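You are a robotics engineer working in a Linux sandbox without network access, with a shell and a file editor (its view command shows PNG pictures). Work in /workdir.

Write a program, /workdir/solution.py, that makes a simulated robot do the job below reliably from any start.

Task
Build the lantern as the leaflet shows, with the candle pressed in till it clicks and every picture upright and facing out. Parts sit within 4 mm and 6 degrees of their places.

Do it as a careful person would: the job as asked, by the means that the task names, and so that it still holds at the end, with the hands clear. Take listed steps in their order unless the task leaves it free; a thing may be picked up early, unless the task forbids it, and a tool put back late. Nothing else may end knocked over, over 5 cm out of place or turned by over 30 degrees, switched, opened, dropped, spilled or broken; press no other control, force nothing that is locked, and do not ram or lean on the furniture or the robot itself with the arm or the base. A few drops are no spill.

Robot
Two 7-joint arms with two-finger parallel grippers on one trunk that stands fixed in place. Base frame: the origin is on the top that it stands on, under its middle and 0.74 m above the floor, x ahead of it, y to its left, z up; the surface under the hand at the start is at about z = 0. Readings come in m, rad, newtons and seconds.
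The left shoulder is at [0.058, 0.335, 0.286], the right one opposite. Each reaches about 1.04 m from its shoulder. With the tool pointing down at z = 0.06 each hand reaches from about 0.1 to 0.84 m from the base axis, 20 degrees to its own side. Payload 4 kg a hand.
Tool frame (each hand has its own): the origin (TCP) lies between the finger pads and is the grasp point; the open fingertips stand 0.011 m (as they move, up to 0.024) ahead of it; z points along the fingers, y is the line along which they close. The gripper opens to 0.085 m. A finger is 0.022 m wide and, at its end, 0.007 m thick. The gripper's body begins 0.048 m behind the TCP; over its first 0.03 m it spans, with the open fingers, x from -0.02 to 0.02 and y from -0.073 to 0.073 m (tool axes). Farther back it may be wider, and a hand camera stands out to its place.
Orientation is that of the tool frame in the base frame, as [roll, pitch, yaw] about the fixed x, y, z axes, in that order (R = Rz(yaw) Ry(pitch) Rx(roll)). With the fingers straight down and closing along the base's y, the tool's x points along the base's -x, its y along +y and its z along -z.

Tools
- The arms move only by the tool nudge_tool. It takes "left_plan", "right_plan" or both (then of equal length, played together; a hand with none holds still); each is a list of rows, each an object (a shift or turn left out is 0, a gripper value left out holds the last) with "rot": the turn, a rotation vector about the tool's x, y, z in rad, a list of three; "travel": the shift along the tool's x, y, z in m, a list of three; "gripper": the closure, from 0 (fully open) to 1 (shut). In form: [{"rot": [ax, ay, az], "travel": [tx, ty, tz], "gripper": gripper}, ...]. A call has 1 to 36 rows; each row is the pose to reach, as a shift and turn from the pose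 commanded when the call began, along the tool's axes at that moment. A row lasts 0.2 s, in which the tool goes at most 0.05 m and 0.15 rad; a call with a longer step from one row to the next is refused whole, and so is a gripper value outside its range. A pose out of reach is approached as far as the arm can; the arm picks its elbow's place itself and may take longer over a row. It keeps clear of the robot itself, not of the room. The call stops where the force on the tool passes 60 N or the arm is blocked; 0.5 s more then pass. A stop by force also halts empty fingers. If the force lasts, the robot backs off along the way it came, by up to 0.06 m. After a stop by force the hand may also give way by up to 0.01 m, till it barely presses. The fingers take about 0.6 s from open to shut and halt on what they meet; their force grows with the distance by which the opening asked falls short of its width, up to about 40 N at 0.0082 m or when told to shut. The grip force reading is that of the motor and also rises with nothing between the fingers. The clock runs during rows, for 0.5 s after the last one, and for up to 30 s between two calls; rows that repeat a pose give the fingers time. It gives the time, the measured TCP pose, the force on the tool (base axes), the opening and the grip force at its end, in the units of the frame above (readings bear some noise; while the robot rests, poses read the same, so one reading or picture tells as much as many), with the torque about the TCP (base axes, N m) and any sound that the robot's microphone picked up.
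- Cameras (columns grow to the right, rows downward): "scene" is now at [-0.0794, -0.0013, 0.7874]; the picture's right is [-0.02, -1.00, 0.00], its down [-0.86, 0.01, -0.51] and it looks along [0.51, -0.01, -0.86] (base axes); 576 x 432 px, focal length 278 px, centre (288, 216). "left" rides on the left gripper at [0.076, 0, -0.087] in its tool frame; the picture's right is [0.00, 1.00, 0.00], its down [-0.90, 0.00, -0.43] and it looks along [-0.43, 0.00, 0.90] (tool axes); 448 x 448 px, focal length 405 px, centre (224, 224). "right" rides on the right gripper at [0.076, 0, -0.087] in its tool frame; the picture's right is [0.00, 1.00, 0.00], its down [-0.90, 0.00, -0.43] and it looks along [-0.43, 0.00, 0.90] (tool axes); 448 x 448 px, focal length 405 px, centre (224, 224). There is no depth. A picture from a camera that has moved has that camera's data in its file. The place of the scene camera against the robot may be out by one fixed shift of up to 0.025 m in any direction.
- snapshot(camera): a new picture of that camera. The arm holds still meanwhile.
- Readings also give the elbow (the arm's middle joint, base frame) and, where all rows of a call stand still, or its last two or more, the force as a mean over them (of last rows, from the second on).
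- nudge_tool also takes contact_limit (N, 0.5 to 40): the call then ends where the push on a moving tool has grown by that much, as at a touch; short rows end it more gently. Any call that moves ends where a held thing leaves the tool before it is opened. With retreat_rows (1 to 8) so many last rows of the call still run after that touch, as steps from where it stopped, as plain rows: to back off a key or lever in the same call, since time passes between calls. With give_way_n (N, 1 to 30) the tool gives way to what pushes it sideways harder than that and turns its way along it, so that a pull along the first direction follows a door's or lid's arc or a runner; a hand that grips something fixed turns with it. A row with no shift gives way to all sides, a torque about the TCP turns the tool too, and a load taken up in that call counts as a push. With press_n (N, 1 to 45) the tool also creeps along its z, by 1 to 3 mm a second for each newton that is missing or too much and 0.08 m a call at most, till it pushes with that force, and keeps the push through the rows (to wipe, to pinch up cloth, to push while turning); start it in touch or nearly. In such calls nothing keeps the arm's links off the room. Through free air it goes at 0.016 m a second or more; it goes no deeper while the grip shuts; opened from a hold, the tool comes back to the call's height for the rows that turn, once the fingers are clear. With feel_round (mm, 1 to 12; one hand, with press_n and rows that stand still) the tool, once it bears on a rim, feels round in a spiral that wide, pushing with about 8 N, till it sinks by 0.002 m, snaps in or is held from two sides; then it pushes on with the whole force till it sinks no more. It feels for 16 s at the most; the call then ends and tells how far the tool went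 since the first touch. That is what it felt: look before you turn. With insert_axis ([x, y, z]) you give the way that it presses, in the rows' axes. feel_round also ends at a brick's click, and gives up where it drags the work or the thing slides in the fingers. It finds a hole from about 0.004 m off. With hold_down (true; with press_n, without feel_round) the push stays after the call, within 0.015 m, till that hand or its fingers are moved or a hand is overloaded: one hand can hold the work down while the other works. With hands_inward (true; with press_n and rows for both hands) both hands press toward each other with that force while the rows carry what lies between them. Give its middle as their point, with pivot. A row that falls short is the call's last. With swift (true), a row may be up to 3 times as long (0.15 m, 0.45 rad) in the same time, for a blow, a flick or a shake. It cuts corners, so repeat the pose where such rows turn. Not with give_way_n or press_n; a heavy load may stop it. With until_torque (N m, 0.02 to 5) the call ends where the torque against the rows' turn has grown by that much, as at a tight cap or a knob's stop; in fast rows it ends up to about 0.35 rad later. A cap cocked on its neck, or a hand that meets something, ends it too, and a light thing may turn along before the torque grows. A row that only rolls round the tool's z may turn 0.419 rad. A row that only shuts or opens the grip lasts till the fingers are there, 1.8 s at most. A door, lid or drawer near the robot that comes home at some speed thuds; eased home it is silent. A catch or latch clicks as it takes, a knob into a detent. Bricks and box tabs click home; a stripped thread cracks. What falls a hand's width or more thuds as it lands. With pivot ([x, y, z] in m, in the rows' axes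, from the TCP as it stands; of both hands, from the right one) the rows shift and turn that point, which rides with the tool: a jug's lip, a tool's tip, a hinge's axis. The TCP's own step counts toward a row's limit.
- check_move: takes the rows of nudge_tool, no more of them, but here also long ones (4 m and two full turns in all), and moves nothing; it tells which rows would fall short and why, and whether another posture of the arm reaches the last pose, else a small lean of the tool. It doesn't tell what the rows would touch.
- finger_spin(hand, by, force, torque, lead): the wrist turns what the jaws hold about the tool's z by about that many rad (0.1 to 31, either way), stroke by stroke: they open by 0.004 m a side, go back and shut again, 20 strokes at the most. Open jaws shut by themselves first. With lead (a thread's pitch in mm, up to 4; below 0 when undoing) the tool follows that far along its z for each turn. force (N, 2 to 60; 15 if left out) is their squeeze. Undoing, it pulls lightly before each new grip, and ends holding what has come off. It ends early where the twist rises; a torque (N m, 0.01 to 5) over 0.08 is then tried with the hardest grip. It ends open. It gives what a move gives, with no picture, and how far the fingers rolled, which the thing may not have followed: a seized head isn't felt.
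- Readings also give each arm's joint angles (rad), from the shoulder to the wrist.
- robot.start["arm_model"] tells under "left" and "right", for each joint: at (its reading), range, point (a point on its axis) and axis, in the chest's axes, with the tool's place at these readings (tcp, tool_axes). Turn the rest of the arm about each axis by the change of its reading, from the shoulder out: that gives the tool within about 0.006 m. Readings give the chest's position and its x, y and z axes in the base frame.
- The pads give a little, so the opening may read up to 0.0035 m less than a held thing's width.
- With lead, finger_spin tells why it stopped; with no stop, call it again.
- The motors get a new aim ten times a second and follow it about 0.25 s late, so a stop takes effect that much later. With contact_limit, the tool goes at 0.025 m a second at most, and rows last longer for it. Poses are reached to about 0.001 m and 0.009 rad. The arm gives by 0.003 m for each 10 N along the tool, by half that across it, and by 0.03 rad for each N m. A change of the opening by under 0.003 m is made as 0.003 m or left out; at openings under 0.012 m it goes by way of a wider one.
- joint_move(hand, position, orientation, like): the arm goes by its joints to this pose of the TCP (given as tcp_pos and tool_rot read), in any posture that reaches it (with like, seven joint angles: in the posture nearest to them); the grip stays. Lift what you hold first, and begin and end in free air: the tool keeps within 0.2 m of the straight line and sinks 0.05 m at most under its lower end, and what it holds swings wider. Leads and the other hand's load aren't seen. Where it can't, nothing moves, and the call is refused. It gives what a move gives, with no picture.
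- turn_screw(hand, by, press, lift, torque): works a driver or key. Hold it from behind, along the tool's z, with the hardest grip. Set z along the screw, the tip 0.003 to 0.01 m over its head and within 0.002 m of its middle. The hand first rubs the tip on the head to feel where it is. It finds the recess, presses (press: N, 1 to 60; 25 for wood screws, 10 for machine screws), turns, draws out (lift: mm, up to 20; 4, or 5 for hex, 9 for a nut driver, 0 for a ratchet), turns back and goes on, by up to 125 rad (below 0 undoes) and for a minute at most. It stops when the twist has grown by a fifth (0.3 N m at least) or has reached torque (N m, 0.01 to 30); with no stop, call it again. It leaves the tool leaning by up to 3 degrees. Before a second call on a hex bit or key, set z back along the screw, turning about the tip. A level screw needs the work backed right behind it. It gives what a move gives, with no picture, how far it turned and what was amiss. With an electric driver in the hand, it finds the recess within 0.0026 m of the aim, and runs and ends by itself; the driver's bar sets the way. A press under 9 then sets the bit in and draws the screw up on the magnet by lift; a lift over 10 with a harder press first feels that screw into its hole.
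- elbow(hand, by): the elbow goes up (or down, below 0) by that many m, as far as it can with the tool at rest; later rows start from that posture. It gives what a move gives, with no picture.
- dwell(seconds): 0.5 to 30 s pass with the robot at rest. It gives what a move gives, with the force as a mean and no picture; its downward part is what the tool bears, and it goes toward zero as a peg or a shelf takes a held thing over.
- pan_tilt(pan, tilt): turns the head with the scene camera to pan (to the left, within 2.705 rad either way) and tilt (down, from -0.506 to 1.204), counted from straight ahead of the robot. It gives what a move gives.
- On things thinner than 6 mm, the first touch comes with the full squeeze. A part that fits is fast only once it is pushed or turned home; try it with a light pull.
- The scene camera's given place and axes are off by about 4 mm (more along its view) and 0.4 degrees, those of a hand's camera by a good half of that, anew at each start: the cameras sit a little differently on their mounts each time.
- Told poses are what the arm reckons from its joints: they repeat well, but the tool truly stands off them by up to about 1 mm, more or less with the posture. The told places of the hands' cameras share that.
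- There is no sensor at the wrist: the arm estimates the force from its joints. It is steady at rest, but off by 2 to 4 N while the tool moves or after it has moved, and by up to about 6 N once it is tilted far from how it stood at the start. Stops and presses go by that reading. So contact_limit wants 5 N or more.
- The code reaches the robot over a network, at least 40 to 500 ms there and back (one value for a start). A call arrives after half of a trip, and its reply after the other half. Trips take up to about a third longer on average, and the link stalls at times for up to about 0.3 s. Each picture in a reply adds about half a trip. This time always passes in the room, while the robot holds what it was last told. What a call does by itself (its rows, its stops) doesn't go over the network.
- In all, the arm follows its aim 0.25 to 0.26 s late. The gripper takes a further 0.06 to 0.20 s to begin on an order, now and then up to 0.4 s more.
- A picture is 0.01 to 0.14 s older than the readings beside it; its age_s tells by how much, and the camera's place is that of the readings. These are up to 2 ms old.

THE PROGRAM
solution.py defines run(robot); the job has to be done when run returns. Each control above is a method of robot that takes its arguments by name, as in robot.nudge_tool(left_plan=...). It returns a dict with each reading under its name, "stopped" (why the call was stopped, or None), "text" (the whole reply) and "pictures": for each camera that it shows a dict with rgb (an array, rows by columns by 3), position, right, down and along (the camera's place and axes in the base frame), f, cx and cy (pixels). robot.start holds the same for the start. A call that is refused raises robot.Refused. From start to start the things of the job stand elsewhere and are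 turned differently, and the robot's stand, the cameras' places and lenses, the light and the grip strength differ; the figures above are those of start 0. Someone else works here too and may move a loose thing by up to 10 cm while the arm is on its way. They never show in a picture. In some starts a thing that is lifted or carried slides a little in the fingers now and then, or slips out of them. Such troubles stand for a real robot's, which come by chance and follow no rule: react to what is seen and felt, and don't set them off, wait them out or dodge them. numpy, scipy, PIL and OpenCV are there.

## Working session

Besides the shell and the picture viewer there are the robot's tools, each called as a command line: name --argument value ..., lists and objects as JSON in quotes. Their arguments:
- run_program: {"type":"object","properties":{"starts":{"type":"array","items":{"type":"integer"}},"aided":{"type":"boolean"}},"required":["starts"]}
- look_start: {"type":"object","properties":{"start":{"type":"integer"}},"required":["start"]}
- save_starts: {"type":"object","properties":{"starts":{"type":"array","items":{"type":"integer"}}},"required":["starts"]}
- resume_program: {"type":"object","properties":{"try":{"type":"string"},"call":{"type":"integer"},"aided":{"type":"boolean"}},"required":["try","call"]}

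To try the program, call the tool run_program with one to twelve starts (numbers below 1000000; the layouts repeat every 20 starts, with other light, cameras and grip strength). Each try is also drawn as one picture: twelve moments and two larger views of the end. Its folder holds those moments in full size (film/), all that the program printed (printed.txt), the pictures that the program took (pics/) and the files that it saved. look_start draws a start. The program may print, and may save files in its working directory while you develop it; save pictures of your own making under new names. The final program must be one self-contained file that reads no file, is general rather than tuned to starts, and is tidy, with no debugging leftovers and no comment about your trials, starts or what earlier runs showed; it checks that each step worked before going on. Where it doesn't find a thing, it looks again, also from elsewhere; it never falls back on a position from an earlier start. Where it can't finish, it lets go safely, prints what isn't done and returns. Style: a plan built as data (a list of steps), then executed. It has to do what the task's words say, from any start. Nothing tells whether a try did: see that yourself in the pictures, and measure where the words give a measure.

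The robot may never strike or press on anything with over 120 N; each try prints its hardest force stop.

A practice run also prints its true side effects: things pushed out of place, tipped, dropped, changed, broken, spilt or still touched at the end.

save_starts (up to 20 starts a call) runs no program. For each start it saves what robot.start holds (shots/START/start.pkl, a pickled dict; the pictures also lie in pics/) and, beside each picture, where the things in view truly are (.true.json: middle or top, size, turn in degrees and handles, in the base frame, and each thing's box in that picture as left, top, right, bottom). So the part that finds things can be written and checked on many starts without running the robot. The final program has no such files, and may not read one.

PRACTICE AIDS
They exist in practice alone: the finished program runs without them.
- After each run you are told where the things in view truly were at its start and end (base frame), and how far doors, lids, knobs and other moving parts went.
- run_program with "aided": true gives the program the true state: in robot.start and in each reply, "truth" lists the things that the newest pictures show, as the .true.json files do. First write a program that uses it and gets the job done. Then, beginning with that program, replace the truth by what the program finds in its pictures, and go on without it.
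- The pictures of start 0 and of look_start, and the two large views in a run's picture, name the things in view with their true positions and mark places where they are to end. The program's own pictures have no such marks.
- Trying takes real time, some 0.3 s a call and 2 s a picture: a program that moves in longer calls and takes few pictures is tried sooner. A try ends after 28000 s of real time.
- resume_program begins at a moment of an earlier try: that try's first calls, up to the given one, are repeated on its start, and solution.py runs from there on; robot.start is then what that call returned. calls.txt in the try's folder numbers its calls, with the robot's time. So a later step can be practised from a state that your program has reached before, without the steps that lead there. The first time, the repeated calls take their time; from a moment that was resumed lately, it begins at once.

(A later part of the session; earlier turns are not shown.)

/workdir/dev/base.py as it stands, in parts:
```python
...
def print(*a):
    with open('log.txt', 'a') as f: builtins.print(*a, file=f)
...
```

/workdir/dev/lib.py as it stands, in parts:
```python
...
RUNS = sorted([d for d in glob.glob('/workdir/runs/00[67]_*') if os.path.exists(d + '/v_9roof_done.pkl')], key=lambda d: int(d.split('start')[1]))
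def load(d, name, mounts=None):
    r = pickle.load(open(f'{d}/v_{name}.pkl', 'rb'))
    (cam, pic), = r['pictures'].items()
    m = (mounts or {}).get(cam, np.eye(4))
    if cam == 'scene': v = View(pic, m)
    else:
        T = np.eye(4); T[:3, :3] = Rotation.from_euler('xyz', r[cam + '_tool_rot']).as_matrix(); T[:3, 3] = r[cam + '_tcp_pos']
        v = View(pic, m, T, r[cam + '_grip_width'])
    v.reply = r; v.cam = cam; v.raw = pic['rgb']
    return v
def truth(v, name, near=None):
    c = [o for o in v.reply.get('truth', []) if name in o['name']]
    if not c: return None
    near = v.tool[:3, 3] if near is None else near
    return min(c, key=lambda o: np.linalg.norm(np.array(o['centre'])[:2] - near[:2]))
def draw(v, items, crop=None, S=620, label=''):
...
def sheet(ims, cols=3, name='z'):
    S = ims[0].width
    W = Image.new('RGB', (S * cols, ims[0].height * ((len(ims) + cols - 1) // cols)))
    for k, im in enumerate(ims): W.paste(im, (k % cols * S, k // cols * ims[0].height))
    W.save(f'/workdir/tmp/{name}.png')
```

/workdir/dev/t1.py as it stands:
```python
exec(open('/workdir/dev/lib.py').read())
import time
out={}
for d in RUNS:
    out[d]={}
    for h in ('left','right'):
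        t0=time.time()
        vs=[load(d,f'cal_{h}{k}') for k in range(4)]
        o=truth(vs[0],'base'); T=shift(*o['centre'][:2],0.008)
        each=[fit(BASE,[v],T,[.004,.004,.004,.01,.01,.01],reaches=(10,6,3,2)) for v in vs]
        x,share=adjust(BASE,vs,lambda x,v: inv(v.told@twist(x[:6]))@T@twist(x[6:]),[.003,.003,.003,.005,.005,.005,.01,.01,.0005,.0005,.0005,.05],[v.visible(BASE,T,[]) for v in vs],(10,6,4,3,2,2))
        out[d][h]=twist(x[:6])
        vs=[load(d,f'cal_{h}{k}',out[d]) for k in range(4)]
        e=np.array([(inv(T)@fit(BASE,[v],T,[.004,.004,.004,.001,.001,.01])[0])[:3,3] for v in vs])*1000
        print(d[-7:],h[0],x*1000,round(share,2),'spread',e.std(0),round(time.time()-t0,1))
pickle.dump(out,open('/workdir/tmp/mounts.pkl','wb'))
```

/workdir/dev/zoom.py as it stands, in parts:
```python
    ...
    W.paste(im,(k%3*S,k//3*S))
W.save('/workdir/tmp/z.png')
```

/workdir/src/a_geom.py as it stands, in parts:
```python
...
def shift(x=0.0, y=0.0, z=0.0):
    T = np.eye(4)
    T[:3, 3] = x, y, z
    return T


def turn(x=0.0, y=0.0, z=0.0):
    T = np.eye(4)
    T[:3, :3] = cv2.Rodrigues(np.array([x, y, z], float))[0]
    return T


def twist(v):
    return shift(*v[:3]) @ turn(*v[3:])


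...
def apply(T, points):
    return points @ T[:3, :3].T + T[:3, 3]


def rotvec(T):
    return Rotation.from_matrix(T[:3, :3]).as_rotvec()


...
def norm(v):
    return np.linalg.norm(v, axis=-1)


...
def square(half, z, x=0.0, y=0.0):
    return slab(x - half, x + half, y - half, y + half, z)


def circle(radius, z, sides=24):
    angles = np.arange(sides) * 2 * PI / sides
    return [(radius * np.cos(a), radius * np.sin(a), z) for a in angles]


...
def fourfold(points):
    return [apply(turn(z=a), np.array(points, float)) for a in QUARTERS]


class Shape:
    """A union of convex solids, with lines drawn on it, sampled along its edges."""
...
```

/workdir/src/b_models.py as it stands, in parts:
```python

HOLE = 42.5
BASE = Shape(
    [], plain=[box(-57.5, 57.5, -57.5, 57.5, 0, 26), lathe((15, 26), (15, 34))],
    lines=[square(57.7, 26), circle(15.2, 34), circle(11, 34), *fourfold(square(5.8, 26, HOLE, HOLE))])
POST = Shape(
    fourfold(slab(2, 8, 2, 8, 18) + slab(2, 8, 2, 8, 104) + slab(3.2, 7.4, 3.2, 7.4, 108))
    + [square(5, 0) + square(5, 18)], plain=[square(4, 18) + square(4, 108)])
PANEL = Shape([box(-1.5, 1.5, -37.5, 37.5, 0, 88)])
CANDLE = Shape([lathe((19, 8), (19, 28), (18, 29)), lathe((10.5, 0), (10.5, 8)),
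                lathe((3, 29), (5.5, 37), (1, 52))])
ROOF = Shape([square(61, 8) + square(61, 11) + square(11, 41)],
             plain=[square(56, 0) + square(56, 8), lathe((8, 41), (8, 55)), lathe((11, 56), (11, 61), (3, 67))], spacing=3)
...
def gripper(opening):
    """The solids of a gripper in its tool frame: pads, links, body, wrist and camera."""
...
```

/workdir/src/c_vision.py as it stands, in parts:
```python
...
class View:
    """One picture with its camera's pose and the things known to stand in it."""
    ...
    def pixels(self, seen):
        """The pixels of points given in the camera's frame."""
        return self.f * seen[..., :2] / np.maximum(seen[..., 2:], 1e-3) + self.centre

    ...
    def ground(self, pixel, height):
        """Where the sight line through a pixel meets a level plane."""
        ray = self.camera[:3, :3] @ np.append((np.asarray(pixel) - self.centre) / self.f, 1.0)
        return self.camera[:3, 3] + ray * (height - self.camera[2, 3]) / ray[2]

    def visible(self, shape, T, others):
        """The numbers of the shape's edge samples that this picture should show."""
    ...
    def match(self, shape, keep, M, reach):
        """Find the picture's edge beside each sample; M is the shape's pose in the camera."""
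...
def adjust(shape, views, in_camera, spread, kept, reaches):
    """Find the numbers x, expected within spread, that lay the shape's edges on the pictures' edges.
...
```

```bash
cd /workdir; python - <<'EOF'
s=open('dev/lib.py').read()
a=s.index("    else:\n        T = np.eye(4)"); b=s.index("    v.reply = r")
s=s[:a]+'''    elif 'tool' in r: v = View(pic, m, r['tool'], r['opening'])
    else:
        T = View(pic, m).told @ inv(told_mount(d, cam))
        kind = next((k for k in HELD if k in name), None); ph = name.split('_')[-1]
        w = 0.085 if kind is None else HELD[kind][0] if ph in ('shut', 'lift', 'over', 'hover') else 0.085 * (1 - HELD[kind][2 if ph == 'done' else 1])
        v = View(pic, m, T, w)
'''+s[b:]
s=s.replace("def load(", '''HELD = dict(candle=(0.0375, .2, .35), post=(0.016, .6, .6), panel=(0.003, .7, .8), roof=(0.0216, .4, .4))
import functools
@functools.lru_cache(None)
def told_mount(d, cam):
    r = pickle.load(open(f"/workdir/shots/{d.split('start')[1]}/start.pkl", 'rb'))
    T = np.eye(4); T[:3, :3] = Rotation.from_euler('xyz', r[cam + '_tool_rot']).as_matrix(); T[:3, 3] = r[cam + '_tcp_pos']
    return inv(T) @ View(r['pictures'][cam], np.eye(4)).told
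def load(''')
open('dev/lib.py','w').write(s)
EOF
python dev/t1.py
```

```text
_start1 l [ 1.258 -1.329 -0.376 -8.543  0.263 -0.352  1.299  0.619 -0.004 -0.022 -0.007  6.337] 0.81 spread [0.245 0.046 0.27 ] 0.7
_start1 r [ -0.205  -1.642  -5.194 -11.724   3.702   1.607  -0.762  -0.1    -0.091  -0.013   0.097   2.475] 0.83 spread [0.287 0.14  0.719] 0.6
_start2 l [ 2.306 -5.091  2.22  -7.516  1.811  0.198  0.676  0.317  0.107 -0.104 -0.054 -1.803] 0.82 spread [0.062 0.074 0.273] 0.6
_start2 r [ 0.3   -2.811  1.114 -5.357 -2.853 -1.589 -1.001 -0.776  0.065 -0.025 -0.131 -1.8  ] 0.81 spread [0.364 0.216 0.54 ] 0.6
_start3 l [-1.414 -2.251 -0.905 -7.426 -1.477 -0.096 -0.262  0.084  0.018  0.108  0.023 -0.047] 0.79 spread [0.148 0.148 0.241] 0.6
_start3 r [ 0.358 -5.216  5.188 -7.374 -0.238 -0.684 -1.001 -0.214  0.192 -0.012  0.158 -5.796] 0.82 spread [0.1   0.101 0.25 ] 0.6
_start4 l [ 3.179 -0.166  2.151 -6.605 -2.342 -0.954  0.69  -0.074  0.075 -0.05  -0.061 -3.697] 0.82 spread [0.143 0.137 0.286] 0.6
_start4 r [-1.741 -2.281 -5.627 -6.79  -0.277  0.078 -0.676 -0.361 -0.132 -0.065  0.027  2.518] 0.76 spread [0.116 0.082 0.267] 0.6
_start5 l [-0.933 -3.76  -0.026 -7.503 -2.135 -1.218  0.15  -0.082  0.058  0.035  0.088  4.438] 0.8 spread [0.093 0.144 0.173] 0.6
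_start5 r [-0.48  -2.744 -0.46  -9.872 -1.126 -0.564 -1.03   0.654  0.009  0.022  0.002  2.956] 0.82 spread [0.178 0.179 0.68 ] 0.6
_start6 l [ -1.29   -2.067   1.068 -11.305  -0.556  -0.23    0.936  -0.774   0.084  -0.032  -0.049   0.204] 0.78 spread [0.164 0.153 0.401] 0.6
_start6 r [ 1.656 -0.232 -2.58  -8.865  0.707 -0.16  -0.029  1.401 -0.038  0.115  0.065 -2.356] 0.83 spread [0.089 0.072 0.199] 0.6
_start7 l [ 0.275 -2.051  1.697 -9.304  1.701  0.622 -0.119  0.56   0.072  0.103 -0.035  4.405] 0.77 spread [0.114 0.071 0.176] 0.7
_start7 r [ -1.583  -2.186   1.675 -10.307  -3.254  -1.122   0.258  -0.668   0.056  -0.025  -0.023   2.624] 0.73 spread [0.268 0.13  0.365] 0.6
_start8 l [-0.936 -2.286 -2.321 -8.972 -3.035 -1.109 -0.905  0.416 -0.028  0.026  0.095  7.482] 0.85 spread [0.264 0.276 0.638] 0.6
_start8 r [-0.432 -0.259 -7.164 -8.641 -1.84  -0.674  0.251  0.15  -0.164 -0.06   0.128  0.121] 0.84 spread [0.075 0.182 0.287] 0.6
_start9 l [ -0.236   0.225  -3.176 -12.081   0.027   0.027  -0.129   0.83   -0.084  -0.093   0.062   0.263] 0.8 spread [0.189 0.468 0.749] 0.5
_start9 r [-2.11  -2.356 -4.882 -7.017 -0.643 -0.124  0.258 -0.238 -0.091 -0.009 -0.017 -3.32 ] 0.8 spread [0.102 0.069 0.165] 0.6
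start10 l [-0.656 -2.367  6.196 -4.334  1.76   1.139 -1.121 -0.187  0.19  -0.044  0.066 -3.981] 0.75 spread [0.333 0.185 0.745] 0.6
start10 r [  1.914  -3.361  -3.235 -11.877   2.331   0.227   0.056   0.714  -0.047   0.134   0.084  -1.154] 0.85 spread [0.098 0.077 0.246] 0.5
start11 l [  1.628  -0.263  -4.562 -12.304   0.206  -0.278  -0.069   0.436  -0.11   -0.033  -0.026  -2.282] 0.8 spread [0.114 0.081 0.238] 0.6
start11 r [  1.458  -2.285  -4.517 -10.792   1.083  -0.273  -0.019  -0.583  -0.085  -0.099   0.044  -3.612] 0.86 spread [0.062 0.064 0.294] 0.6
start12 l [ 1.183  1.685  2.696 -9.517 -0.016 -0.24  -0.115 -0.523  0.047  0.022  0.098 -1.386] 0.76 spread [0.121 0.39  0.212] 0.6
start12 r [  1.133  -1.751  -2.448 -10.458   1.646   0.548  -0.839   1.092  -0.048   0.15    0.018   3.383] 0.74 spread [0.371 0.213 0.677] 0.6
start13 l [ -1.143  -2.267  -1.255 -11.234  -2.92   -0.729  -0.026  -0.08   -0.      0.12   -0.      6.61 ] 0.75 spread [0.293 0.174 0.32 ] 0.6
start13 r [-0.11  -3.65  -0.204 -6.444 -1.069 -0.526 -0.483  1.059  0.028 -0.026  0.088  2.942] 0.81 spread [0.119 0.044 0.262] 0.6
start14 l [  0.73   -0.777  -2.563 -10.08   -0.143  -0.46    0.19    0.088  -0.034  -0.027  -0.054   0.666] 0.83 spread [0.18  0.046 0.139] 0.6
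start14 r [ 1.566 -1.622 -4.531 -9.262  0.269 -0.036  0.726  1.267 -0.093  0.053 -0.119 -0.741] 0.85 spread [0.095 0.055 0.266] 0.6
start19 l [-1.075 -1.782 -2.609 -9.353 -1.49  -0.609  0.256  0.564 -0.056  0.069 -0.073  3.84 ] 0.74 spread [0.201 0.132 0.428] 0.6
start19 r [  0.074  -2.932  -7.829 -10.806  -1.707  -0.442  -0.346  -0.477  -0.166   0.051  -0.082   2.378] 0.77 spread [0.214 0.134 0.447] 0.6
```

```bash
cd /workdir; cat > dev/t2.py <<'EOF'
exec(open('/workdir/dev/lib.py').read())
M=pickle.load(open('/workdir/tmp/mounts.pkl','rb'))
import matplotlib; matplotlib.use('Agg'); import matplotlib.pyplot as plt
fig,ax=plt.subplots(2,2,figsize=(18,18))
for a,(name,k) in zip(ax.flat,[('cal_left0',0),('cal_right1',1),('0candle_hover',0),('cal_left2',0)]):
    acc={}
    for d in RUNS:
        v=load(d,name,M[d]); o=truth(v,'base'); T=shift(*o['centre'][:2],0.008)
        oth=[(CANDLE,shift(*v.tool[:3,3])@shift(z=-0.03))] if 'candle' in name else []
        T,sh=fit(BASE,[v],T,[.004,.004,.004,.01,.01,.01],oth,reaches=(10,6,3,2,2))
        keep=v.visible(BASE,T,oth); Mx=inv(v.camera)@T
        tg,ac,w,l=v.match(BASE,keep,Mx,3); at=v.pixels(apply(Mx,BASE.points[keep]))
        for i,p,e,ww in zip(keep,at,tg-at,w):
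            if ww>0.2: acc.setdefault(i,[]).append(np.r_[p,e])
    A=np.array([np.median(x,0) for x in acc.values() if len(x)>5])
    a.imshow(v.raw); a.quiver(A[:,0],A[:,1],A[:,2],A[:,3],angles='xy',scale_units='xy',scale=0.05,color='c',width=0.002)
plt.tight_layout(); plt.savefig('/workdir/tmp/z.png',dpi=90)
EOF
python dev/t2.py
```

```text
Traceback (most recent call last):
  File "/workdir/dev/t2.py", line 3, in <module>
    import matplotlib; matplotlib.use('Agg'); import matplotlib.pyplot as plt
    ^^^^^^^^^^^^^^^^^
ModuleNotFoundError: No module named 'matplotlib'
```

View /workdir/tmp/z.png

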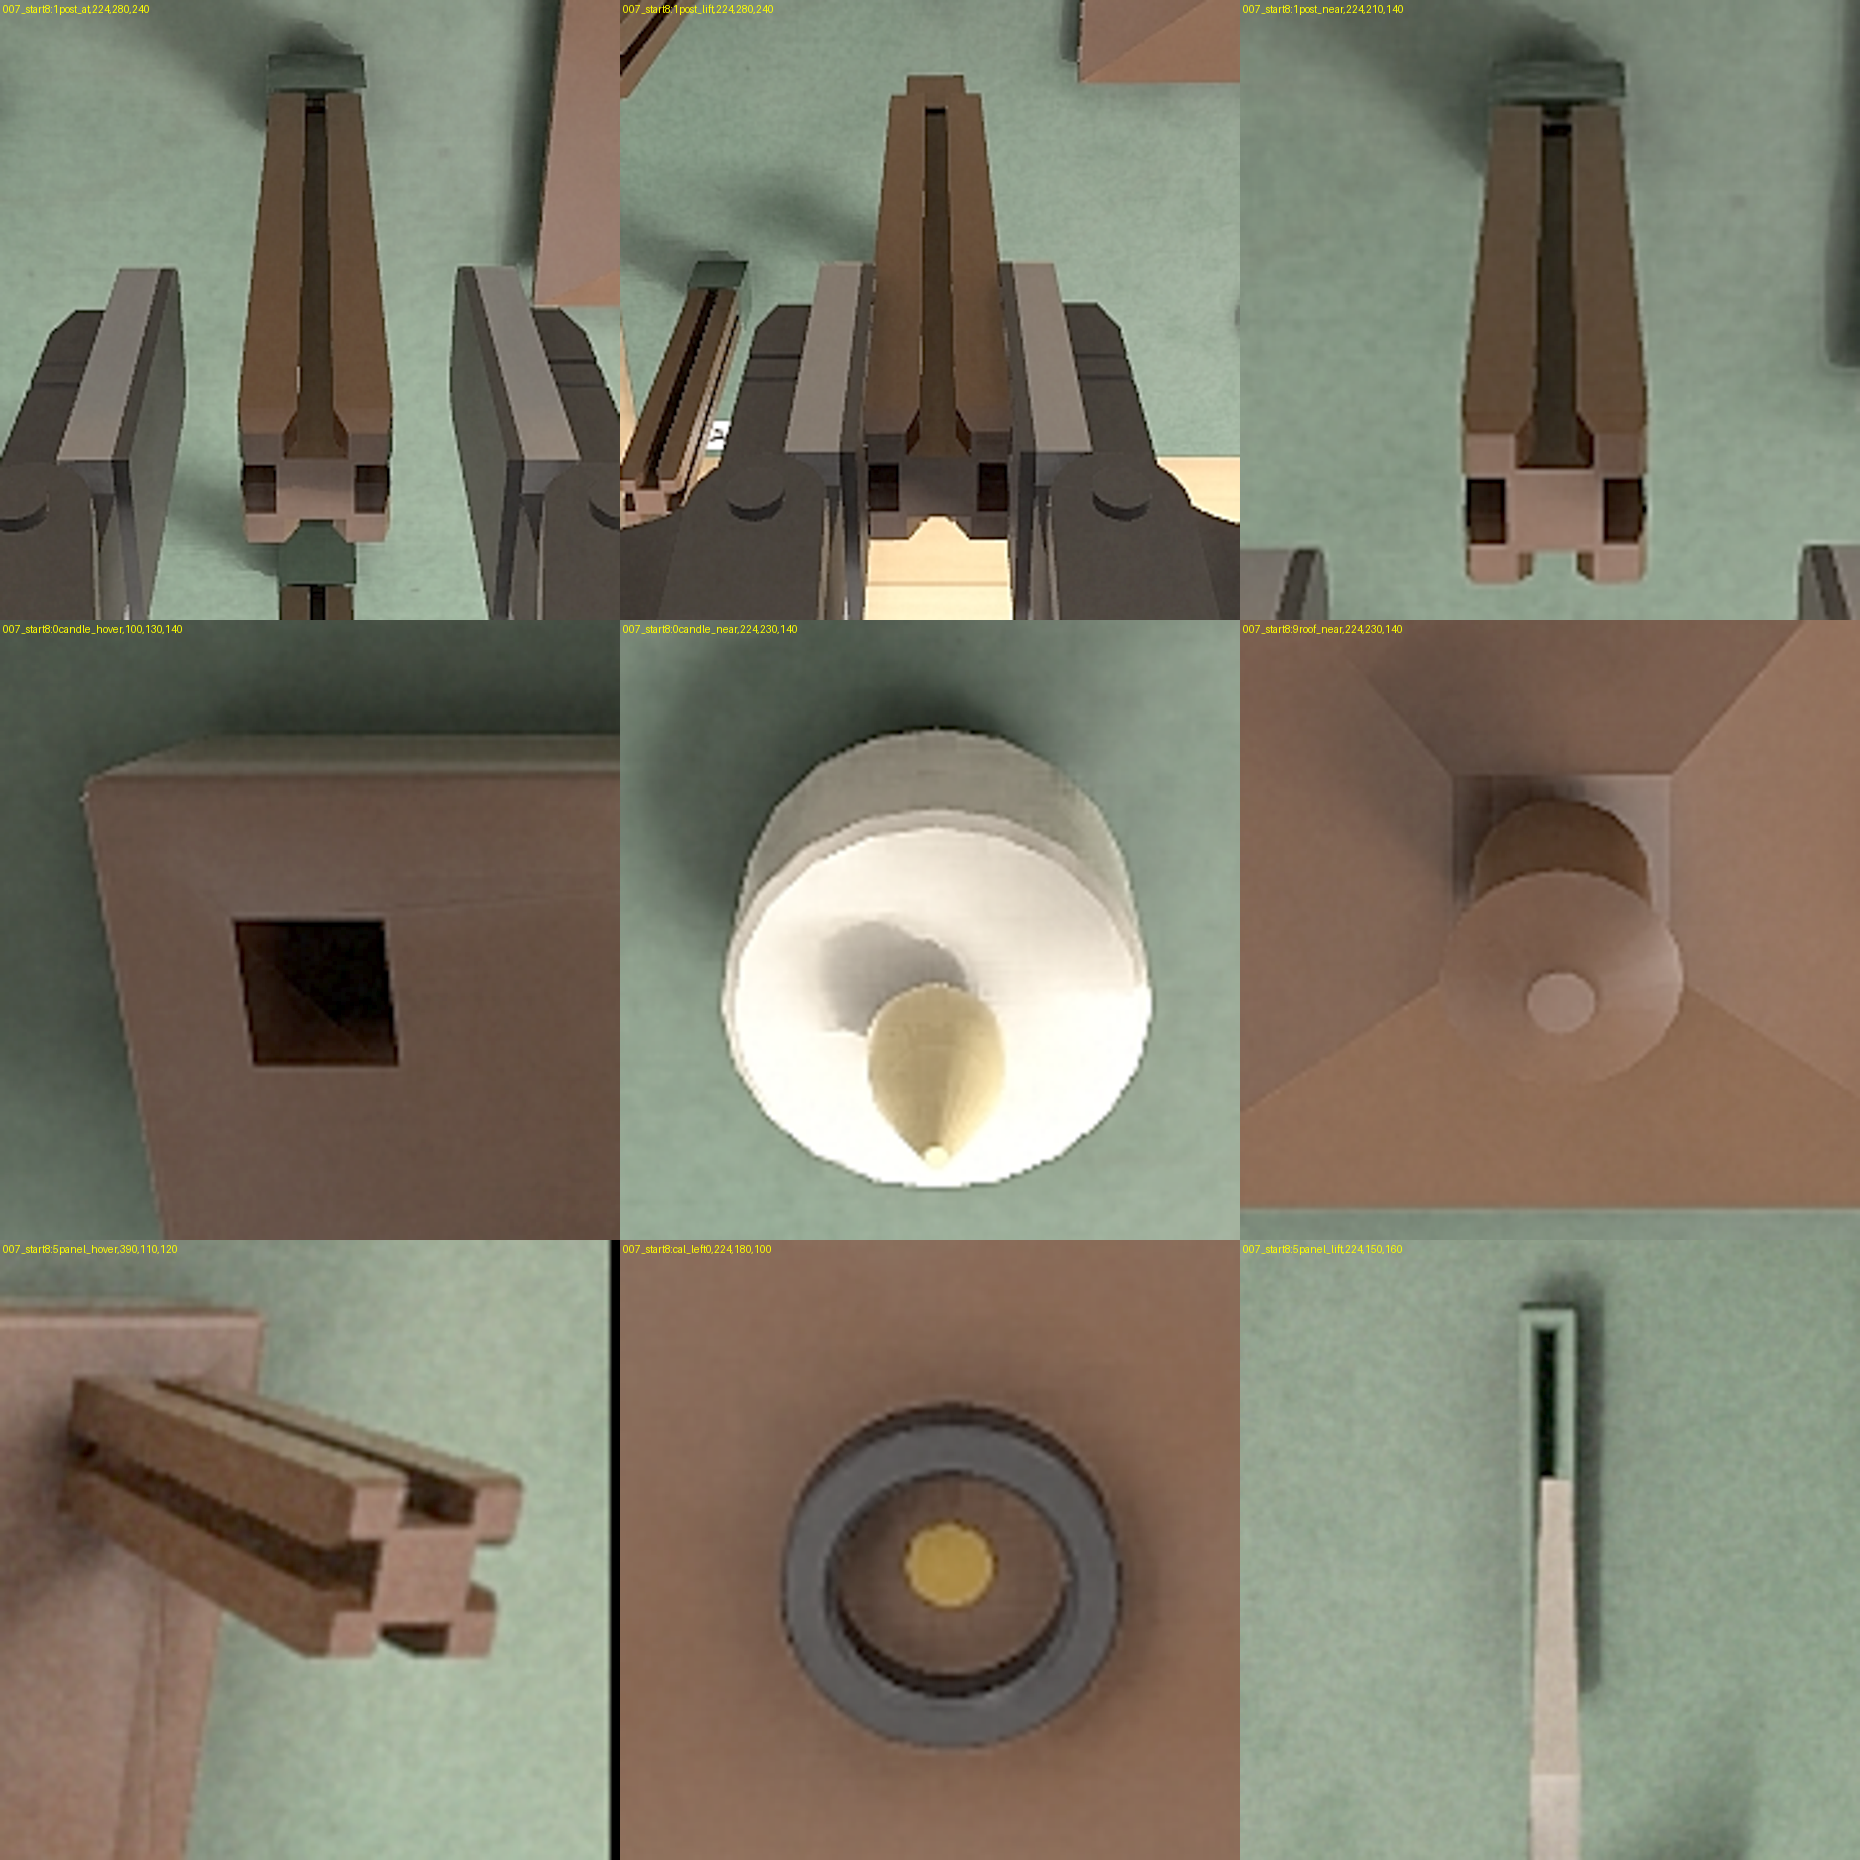

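```bash
cd /workdir; cat > dev/t2.py <<'EOF'
exec(open('/workdir/dev/lib.py').read())
from scipy.optimize import least_squares
# bundle: holes only first, then the residuals of the other lines in that frame
def holes(h=42.5, s=5.8): return Shape([], plain=[box(-57.5,57.5,-57.5,57.5,0,26)], lines=fourfold(square(s,26,h,h)), spacing=1.5)
for hh in (42.2,42.5):
  H=holes(hh); X=[];E=[]
  for d in RUNS:
    for h in ('left','right'):
        vs=[load(d,f'cal_{h}{k}') for k in range(4)]
        o=truth(vs[0],'base'); T=shift(*o['centre'][:2],0.008)
        sp=[.003,.003,.003,.005,.005,.005,.01,.01,.0002,.0005,.0005,.05]
        f=lambda x,v: inv(v.told@twist(x[:6]))@T@twist(x[6:])
        x,share=adjust(H,vs,f,sp,[v.visible(H,T,[]) for v in vs],(10,6,4,3,2,2))
        X.append(np.r_[x*1000,share])
        if hh==42.5:
          for v in vs:
            v.camera=v.told@twist(x[:6]); T2,_=fit(H,[v],T@twist(x[6:]),[.002,.002,.002,.002,.002,.01])
            row=[]
            for sh,z in ((H,26),(Shape([],plain=[box(-9,9,-9,9,0,1)],lines=[square(57.7,26)]),26),(Shape([],plain=[box(-9,9,-9,9,0,1)],lines=[circle(15.2,34,48)]),34),(Shape([],plain=[box(-9,9,-9,9,0,1)],lines=[circle(11,34,48)]),34)):
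                keep=v.visible(sh,T2,[]); tg,ac,w,l=v.match(sh,keep,inv(v.camera)@T2,3)
                P=np.array([v.ground(p,T2[2,3]+z*MM) for p in tg])-apply(T2,sh.points[keep])
                out=np.cross(sh.runs[keep],[0,0,1]); out/=norm(out)[:,None]; out=out@T2[:3,:3].T
                side=out@v.tool[:3,0]; e=(P*out).sum(1)*1000
                row+=[np.median(e[m]) for m in (side>.8,abs(side)<.3,side<-.8)]
            E.append(row)
  X=np.array(X); print(hh,'mean',X.mean(0),'\n  std',X.std(0))
E=np.array(E); print(np.median(E,0).reshape(-1,3),'\n',E.std(0).reshape(-1,3))
EOF
python dev/t2.py
```

```text
42.2 mean [ 0.134  0.035 -1.193  0.074 -0.26  -0.161 -0.17   0.269 -0.005  0.003  0.011 -0.488  0.701] 
  std [1.31  1.479 3.315 1.237 1.069 0.321 0.628 0.597 0.015 0.009 0.01  3.41  0.11 ]
42.5 mean [ 0.146  0.183 -2.687 -0.009 -0.266 -0.165 -0.154  0.24  -0.011  0.002  0.012 -0.504  0.76 ] 
  std [1.347 1.436 3.361 1.355 1.066 0.325 0.612 0.597 0.015 0.009 0.01  3.25  0.108]
[[ 0.266  0.215  0.122]
 [ 0.043 -0.446 -0.323]
 [ 0.174 -0.045 -0.102]
 [ 0.685 -0.297 -0.279]] 
 [[0.17  0.079 0.148]
 [0.22  0.21  0.16 ]
 [0.197 0.196 0.254]
 [0.705 0.142 0.393]]
```

```bash
cd /workdir; cat > dev/t3.py <<'EOF'
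exec(open('/workdir/dev/lib.py').read())
A=[];Pn=[]
for d in RUNS:
    r=pickle.load(open(d+'/v_end.pkl','rb'))['truth']
    b=[o for o in r if 'base' in o['name']]
    if not b: continue
    b=np.array(b[0]['centre'])
    ps=[np.array(o['centre'])-b for o in r if 'post' in o['name']]
    print(d[-7:], b, [(int(round(p[0]*1000)),int(round(p[1]*1000))) for p in ps], [(int(round((o['centre'][0]-b[0])*1000)),int(round((o['centre'][1]-b[1])*1000)),o['tilt']) for o in r if 'panel' in o['name']], [(np.round((np.array(o['centre'])-b)*1000),o['yaw']) for o in r if 'roof' in o['name']])
    A+=[abs(p[:2]) for p in ps if abs(p[:2]).max()<0.045 and abs(p[:2]).min()>.04]
print(np.mean(A)*1000)
EOF
python dev/t3.py
```

```text
_start1 [0.335 0.01  0.025] [(42, -42), (42, 43), (-43, -42), (-43, 43)] [(0, -42, 0), (-43, 1, 0), (42, 0, 0), (0, 43, 0)] [(array([  0.,  -1., 125.]), -90.0)]
_start2 [ 0.285 -0.04   0.025] [(42, -42), (42, 42), (-42, -42), (-42, 42)] [(-42, -1, 0), (42, 0, 0), (0, 42, 0)] [(array([  0.,  -1., 125.]), -90.0)]
_start4 [ 0.285 -0.04   0.025] [(42, -42), (42, 42), (-42, -42), (-42, 42)] [(-42, -1, 0), (42, 0, 0), (-1, 43, 0)] [(array([  0.,   0., 125.]), -90.0)]
_start5 [ 0.285 -0.04   0.025] [(42, -42), (42, 43), (-42, -42), (-42, 42)] [(-42, 0, 0), (42, 0, 0), (0, 43, 0)] [(array([  1.,   0., 125.]), -90.0)]
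_start6 [ 0.335 -0.09   0.025] [(42, -42), (42, 42), (-42, -42), (-42, 42)] [(0, -42, 0), (-87, -122, 104), (43, 0, 0)] [(array([  0.,   1., 125.]), -90.0)]
_start7 [ 0.335 -0.09   0.025] [(42, -42), (42, 42), (-42, -42), (-42, 42)] [(0, -42, 0), (-42, 0, 0), (43, 0, 0), (0, 43, 0)] [(array([  0.,   0., 125.]), -90.0)]
_start8 [ 0.285 -0.04   0.025] [(42, -42), (42, 42), (-42, -42), (-42, 42)] [(0, -43, 0), (-42, 0, 0), (42, 0, 0), (0, 42, 0)] [(array([  0.,  -1., 125.]), -90.0)]
_start9 [ 0.285 -0.04   0.025] [(42, -42), (42, 43), (-42, -42), (-42, 43)] [(0, -42, 0), (-42, 0, 0), (42, -1, 0), (0, 43, 0)] [(array([  0.,   0., 125.]), -90.0)]
start11 [ 0.285 -0.04   0.025] [(42, -42), (42, 42), (-42, -42), (-42, 42)] [(0, -42, 0), (-43, 0, 0), (42, 1, 0), (1, 43, 0)] [(array([  0.,   0., 125.]), -90.0)]
start12 [ 0.335 -0.09   0.025] [(42, -42), (42, 42), (-42, -42), (-42, 42)] [(1, -42, 0), (-42, 0, 0), (43, 0, 0), (0, 42, 0)] [(array([  1.,   0., 125.]), -90.0)]
start13 [ 0.285 -0.04   0.025] [(42, -42), (42, 42), (-42, -42), (-42, 42)] [(-42, -1, 0), (42, -1, 0), (1, 42, 0)] [(array([  0.,  -1., 125.]), -90.0)]
start14 [ 0.335 -0.09   0.025] [(-37, 195), (42, 42), (-42, -42), (-42, 42)] [(1, -42, 0), (-42, -1, 0), (42, -1, 0), (0, 42, 0)] [(array([  0.,  -1., 125.]), -88.0)]
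start19 [ 0.285 -0.04   0.025] [(42, -42), (42, 42), (-42, -42), (-42, 42)] [(1, -42, 0), (-42, -1, 0), (42, 0, 0), (0, 42, 0)] [(array([  0.,  -1., 125.]), -90.0)]
42.06862745098037
```

```bash
cd /workdir; cat > dev/t2.py <<'EOF'
exec(open('/workdir/dev/lib.py').read())
H=Shape([], plain=[box(-56,56,-56,56,0,26)], lines=fourfold(square(5.95,26,42,42)), spacing=1.5)
O=Shape([],plain=[box(-9,9,-9,9,0,1)],lines=[square(57,26)])
out={};X=[]
for d in RUNS:
    out[d]={}
    for h in ('left','right'):
        vs=[load(d,f'cal_{h}{k}') for k in range(4)]
        o=truth(vs[0],'base'); T=shift(*o['centre'][:2],0.008)
        sp=[.003,.003,.003,.005,.005,.005,.01,.01,.0002,.0005,.0005,.05]
        f=lambda x,v: inv(v.told@twist(x[:6]))@T@twist(x[6:])
        x,share=adjust(H,vs,f,sp,[v.visible(H,T,[]) for v in vs],(10,6,4,3,2,2))
        out[d][h]=twist(x[:6]); X.append(np.r_[x*1000,share])
X=np.array(X); print('mean',X.mean(0),'\n  std',X.std(0))
pickle.dump(out,open('/workdir/tmp/mounts.pkl','wb'))
rows=[]
for name in ['cal_left0','cal_left2','0candle_over','0candle_hover','0candle_done','1post_over','1post_hover','1post_done','2post_over','2post_hover','3post_over','4post_over']:
    E=[];Z=[]
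    for d in RUNS:
        v=load(d,name,out[d]); o=truth(v,'base')
        if not o: continue
        T=shift(*o['centre'][:2],0.008)
        T2,sh=fit(H,[v],T,[.002,.002,.0005,.001,.001,.01],reaches=(6,4,3,2))
        Z.append(np.r_[(T2-T)[:3,3]*1000,sh])
        keep=v.visible(O,T2,[]); tg,ac,w,l=v.match(O,keep,inv(v.camera)@T2,4)
        P=np.array([v.ground(p,T2[2,3]+26*MM) for p in tg]); Q=apply(T2,O.points[keep])
        n=np.cross(O.runs[keep],[0,0,1]); n/=norm(n)[:,None]; n=n@T2[:3,:3].T
        e=((P-Q)*n).sum(1)*1000+57; ray=Q-v.camera[:3,3]; t=(ray*n).sum(1)/-ray[:,2]
        row=[]
        for dr in (v.tool[:3,0],v.tool[:3,1],-v.tool[:3,1],-v.tool[:3,0]):
            m=(n@dr>.8)&(w>.2); row+=[np.median(t[m]),np.median(e[m])] if m.sum()>10 else [np.nan]*2
        E.append(row)
    print(name.ljust(14),np.round(np.nanmedian(E,0),2),np.round(np.nanstd(E,0)[1::2],2),np.round(np.mean(Z,0),2),np.round(np.std(Z,0),2))
EOF
python dev/t2.py 2>&1 | grep -v -i -e warn -e 'var =' -e 'print('
```

```text
mean [ 0.144  0.043 -1.357 -0.092 -0.339 -0.202 -0.081  0.275 -0.005  0.006 -0.002 -0.03   0.484] 
  std [1.329 1.454 3.457 1.405 0.968 0.279 0.676 0.575 0.015 0.012 0.018 3.221 0.049]
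cal_left0      [-0.62 56.53 -0.26 56.03 -0.27 56.04  0.09 56.38] [0.45 0.14 0.41 0.19] [0.13 0.29 0.01 0.5 ] [0.66 0.48 0.07 0.04]
cal_left2      [-0.62 56.43 -0.27 56.13 -0.26 56.91  0.09 56.32] [0.44 0.33 0.34 0.13] [0.02 0.16 0.05 0.47] [0.62 0.31 0.08 0.07]
0candle_over   [-0.84 57.09 -0.35 56.22 -0.35 56.98  0.11 56.94] [0.   0.34 0.25 0.28] [0.14 0.26 0.14 0.48] [0.54 0.52 0.26 0.05]
0candle_hover  [-0.98 56.42 -0.43 56.38 -0.42 56.98  0.14 57.05] [0.49 0.27 0.37 0.26] [0.07 0.31 0.19 0.47] [0.55 0.54 0.46 0.07]
0candle_done   [-0.52 56.56 -0.23 56.08 -0.22 56.93  0.07 56.55] [0.42 0.42 0.24 0.2 ] [ 0.04  0.4  -0.03  0.47] [0.76 0.56 0.09 0.09]
1post_over     [-0.31 56.2  -0.35 56.45 -0.05 56.37   nan   nan] [0.45 0.38 0.34  nan] [ 0.71  0.59 -0.05  0.51] [0.83 0.61 0.04 0.07]
1post_hover    [-0.45 55.58 -0.5  56.49 -0.07 56.64   nan   nan] [0.56 0.29 0.43  nan] [0.97 0.51 0.13 0.44] [0.68 0.63 0.16 0.03]
1post_done     [-0.35 56.02 -0.39 56.36 -0.05 56.58   nan   nan] [0.51 0.43 0.38  nan] [ 0.88  0.61 -0.03  0.4 ] [0.91 0.59 0.05 0.05]
2post_over     [-0.31 56.88 -0.05 55.54 -0.34 56.94   nan   nan] [0.58 0.42 0.27  nan] [ 0.82 -0.11 -0.04  0.44] [0.77 0.54 0.05 0.05]
2post_hover    [-0.45 56.86 -0.07 55.46 -0.5  57.07   nan   nan] [0.61 0.39 0.32  nan] [ 0.85 -0.    0.06  0.36] [0.74 0.63 0.09 0.05]
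3post_over     [-0.65 56.34 -0.36 56.55 -0.05 56.6   0.25 56.78] [0.7  0.58 0.37 0.29] [ 0.35  0.26 -0.02  0.39] [0.87 0.63 0.04 0.05]
4post_over     [-0.71 56.7  -0.05 56.17 -0.35 57.05  0.29 57.31] [0.81 0.56 0.83 0.45] [ 0.64  0.25 -0.04  0.3 ] [0.66 0.54 0.02 0.06]
```

```bash
cd /workdir; cat > dev/t2.py <<'EOF'
exec(open('/workdir/dev/lib.py').read())
M=pickle.load(open('/workdir/tmp/mounts.pkl','rb'))
H=Shape([], plain=[box(-56,56,-56,56,0,26)], lines=fourfold(square(5.8,26,42.5,42.5)), spacing=1.5)
print(len(H.points))
for name in ['cal_left0','cal_left1','0candle_hover']:
  E=[]
  for d in RUNS:
    v=load(d,name); o=truth(v,'base'); T=shift(*o['centre'][:2],0.008)
    T2,sh=fit(H,[v],T,[.004,.004,.004,.004,.004,.01],reaches=(10,6,4,3,2))
    keep=np.arange(len(H.points)); tg,ac,w,l=v.match(H,keep,inv(v.camera)@T2,4)
    P=apply(inv(T2),np.array([v.ground(p,T2[2,3]+26*MM) for p in tg])).reshape(16,-1,3)*1000
    ax=np.abs(H.runs.reshape(16,-1,3)[:,0,0])>1e-4
    E.append([np.median(p[:,1 if a else 0]) for p,a in zip(P,ax)])
  print(name); print(np.c_[np.round(np.median(E,0).reshape(4,4),2),np.round(np.std(E,0).reshape(4,4),2)])
EOF
python dev/t2.py
```

```text
112
cal_left0
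[[ 36.91  36.85  48.07  48.11   0.09   0.08   0.13   0.09]
 [ 36.8  -36.98  47.78 -48.18   0.1    0.13   0.18   0.06]
 [-36.97 -37.13 -48.2  -48.27   0.12   0.15   0.11   0.05]
 [-37.08  36.98 -48.18  48.08   0.11   0.22   0.07   0.13]]
cal_left1
[[ 36.85  36.93  48.05  48.2    0.08   0.22   0.12   0.08]
 [ 37.02 -37.16  48.02 -47.96   0.18   0.28   0.16   0.22]
 [-37.05 -37.07 -48.02 -48.24   0.28   0.19   0.21   0.04]
 [-36.98  36.94 -48.24  48.18   0.12   0.1    0.06   0.08]]
0candle_hover
[[ 36.85  36.97  48.22  48.28   0.12   0.07   0.06   0.02]
 [ 36.41 -36.48  48.27 -47.99   0.6    0.47   0.23   0.69]
 [-36.7  -36.55 -48.44 -48.12   0.45   0.67   0.71   0.27]
 [-37.07  36.98 -48.3   48.26   0.11   0.2    0.02   0.04]]
```

```bash
cd /workdir; cat > dev/t2.py <<'EOF'
exec(open('/workdir/dev/lib.py').read())
H=Shape([], plain=[box(-56,56,-56,56,0,26)], lines=fourfold(square(5.5,26,42,42)), spacing=1.5)
O=Shape([],plain=[box(-9,9,-9,9,0,1)],lines=[square(57.5,26)])
out={};X=[]
for d in RUNS:
    out[d]={}
    for h in ('left','right'):
        vs=[load(d,f'cal_{h}{k}') for k in range(4)]
        o=truth(vs[0],'base'); T=shift(*o['centre'][:2],0.008)
        sp=[.003,.003,.003,.005,.005,.005,.01,.01,.0002,.0005,.0005,.05]
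        f=lambda x,v: inv(v.told@twist(x[:6]))@T@twist(x[6:])
        x,share=adjust(H,vs,f,sp,[v.visible(H,T,[]) for v in vs],(10,6,4,3,2,2))
        out[d][h]=twist(x[:6]); X.append(np.r_[x*1000,share])
X=np.array(X); print('mean',X.mean(0),'\n  std',X.std(0))
pickle.dump(out,open('/workdir/tmp/mounts.pkl','wb'))
rows=[]
for name in ['cal_left0','cal_left2','0candle_over','0candle_hover','0candle_done','1post_over','1post_hover','1post_done','2post_over','2post_hover','3post_over','4post_over']:
    E=[];Z=[]
    for d in RUNS:
        v=load(d,name,out[d]); o=truth(v,'base')
        if not o: continue
        T=shift(*o['centre'][:2],0.008)
        T2,sh=fit(H,[v],T,[.002,.002,.001,.001,.001,.01],reaches=(6,4,3,2))
        Z.append(np.r_[(T2-T)[:3,3]*1000,sh])
        keep=v.visible(O,T2,[]); tg,ac,w,l=v.match(O,keep,inv(v.camera)@T2,4)
        P=np.array([v.ground(p,T2[2,3]+26*MM) for p in tg]); Q=apply(T2,O.points[keep])
        n=-np.cross(O.runs[keep],[0,0,1]); n/=norm(n)[:,None]; n=n@T2[:3,:3].T
        e=((P-Q)*n).sum(1)*1000+57.5; ray=Q-v.camera[:3,3]; t=(ray*n).sum(1)/-ray[:,2]
        row=[]
        for dr in (v.tool[:3,0],v.tool[:3,1],-v.tool[:3,1],-v.tool[:3,0]):
            m=(n@dr>.8)&(w>.2); row+=[np.median(t[m]),np.median(e[m])] if m.sum()>10 else [np.nan]*2
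        E.append(row)
    print(name.ljust(14),np.round(np.nanmedian(E,0),2),np.round(np.nanstd(E,0)[1::2],2),np.round(np.mean(Z,0),2),np.round(np.std(Z,0),2))
EOF
python dev/t2.py 2>&1 | grep -v -i -e warn -e 'var =' -e 'print('
```

```text
mean [ 0.129 -0.084 -0.03  -0.215 -0.225 -0.142 -0.053  0.152  0.    -0.003 -0.003  0.298  0.922] 
  std [1.349 1.444 3.427 1.554 1.085 0.369 0.608 0.603 0.015 0.018 0.017 3.279 0.021]
cal_left0      [-0.08 57.14  0.27 57.49  0.27 57.43  0.63 57.02] [0.08 0.04 0.05 0.06] [ 0.08  0.19 -0.02  0.97] [0.63 0.46 0.13 0.01]
cal_left2      [-0.08 57.3   0.27 56.66  0.27 57.38  0.62 57.02] [0.19 0.32 0.03 0.12] [0.13 0.13 0.18 0.91] [0.6  0.41 0.15 0.01]
0candle_over   [-0.11 57.49  0.35 57.3   0.36 57.24  0.84 57.33] [0.16 0.18 0.08 0.  ] [0.16 0.15 0.18 1.  ] [0.62 0.49 0.18 0.01]
0candle_hover  [-0.13 57.52  0.43 57.17  0.44 57.12  0.99 57.03] [0.15 0.18 0.07 0.32] [0.13 0.15 0.18 1.  ] [0.58 0.46 0.15 0.01]
0candle_done   [-0.07 57.18  0.23 56.66  0.23 57.44  0.53 57.02] [0.28 0.1  0.05 0.11] [0.09 0.3  0.14 0.9 ] [0.74 0.63 0.14 0.02]
1post_over     [  nan   nan  0.05 57.25  0.35 57.24  0.31 57.46] [ nan 0.25 0.04 0.1 ] [0.1  0.21 0.   0.91] [0.83 0.69 0.17 0.03]
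1post_hover    [  nan   nan  0.07 57.41  0.51 57.02  0.46 57.21] [ nan 0.34 0.05 0.07] [0.1  0.24 0.06 0.78] [0.76 0.59 0.21 0.03]
1post_done     [  nan   nan  0.06 57.09  0.4  57.15  0.35 57.35] [ nan 0.29 0.03 0.09] [ 0.09  0.28 -0.04  0.66] [0.81 0.63 0.15 0.04]
2post_over     [  nan   nan  0.34 56.85  0.05 57.89  0.31 57.36] [ nan 0.22 0.09 0.35] [ 0.19  0.19 -0.    0.74] [0.74 0.59 0.1  0.04]
2post_hover    [  nan   nan  0.51 56.4   0.08 58.1   0.46 57.14] [ nan 0.43 0.04 0.4 ] [0.14 0.23 0.03 0.6 ] [0.81 0.58 0.18 0.04]
3post_over     [-0.24 57.35  0.05 57.81  0.36 57.21  0.65 57.13] [0.2  0.32 0.1  0.29] [-0.03  0.16  0.    0.62] [0.91 0.57 0.15 0.03]
4post_over     [-0.28 57.    0.36 56.65  0.06 57.91  0.72 56.48] [0.17 0.29 0.2  0.51] [-0.08  0.24 -0.03  0.41] [0.8  0.57 0.1  0.06]
```

```bash
cd /workdir; python - <<'EOF'
s=open('src/b_models.py').read()
s=s.replace("HOLE = 42.5","HOLE = 42").replace("square(57.7, 26), circle(15.2, 34), circle(11, 34), *fourfold(square(5.8, 26, HOLE, HOLE))","square(57.65, 25), circle(15.05, 34), *fourfold(square(5.5, 26, HOLE, HOLE))").replace("box(-57.5, 57.5, -57.5, 57.5, 0, 26)","square(57.5, 0) + square(57.5, 24) + square(56, 26)")
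open('src/b_models.py','w').write(s)
EOF
cat > dev/t4.py <<'EOF'
exec(open('/workdir/dev/lib.py').read())
M=pickle.load(open('/workdir/tmp/mounts.pkl','rb'))
d=[r for r in RUNS if r.endswith('start8')][0]
ims=[]
def tpose(v,kind,near=None):
    o=truth(v,kind,near); T=shift(*o['centre'][:2],o['foot_top_z'][0])
    return T
for name,sh,kind,crop in [('1post_at',POST,'post',(224,270,260)),('1post_lift',POST,'post',(224,280,240)),('0candle_near',CANDLE,'candle',(224,235,130)),('0candle_lift',CANDLE,'candle',(224,320,220)),('9roof_near',ROOF,'roof',(224,190,300)),('5panel_at',PANEL,'panel',(224,260,380))]:
    v=load(d,name,M[d]); T=tpose(v,kind)
    if kind=='panel': T=T@shift(-.0015)@turn(y=.035)
    T2,s=fit(sh,[v],T,[.001,.001,.0003,.003,.003,.02])
    print(name,s,(T2-T)[:3,3]*1000,rotvec(inv(T)@T2))
    G=Shape(gripper(HELD[kind][0] if 'lift' in name else .085*(1-HELD[kind][1]))[:4],spacing=1.5)
    v.fingers=[]
    ims.append(draw(v,[(sh,T2),(G,v.tool,(255,0,255))],crop,600,name))
sheet(ims)
EOF
python dev/t4.py
```

```text
1post_at 0.8353820995852317 [-0.891  0.214 -0.093] [-0.002  0.     0.008]
1post_lift 0.705481287235611 [-1.186  0.466 -0.119] [-0.     0.     0.004]
0candle_near 0.7900731484637155 [-0.874  0.805 -0.005] [-0. -0.  0.]
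0candle_lift 0.601861756245718 [-1.087  1.182  0.037] [-0.001 -0.001  0.001]
9roof_near 0.8451280587049281 [-1.143  0.566  0.35 ] [-0.001  0.004  0.008]
5panel_at 0.7366682976807664 [0.591 0.205 0.009] [-0.     0.    -0.002]
```

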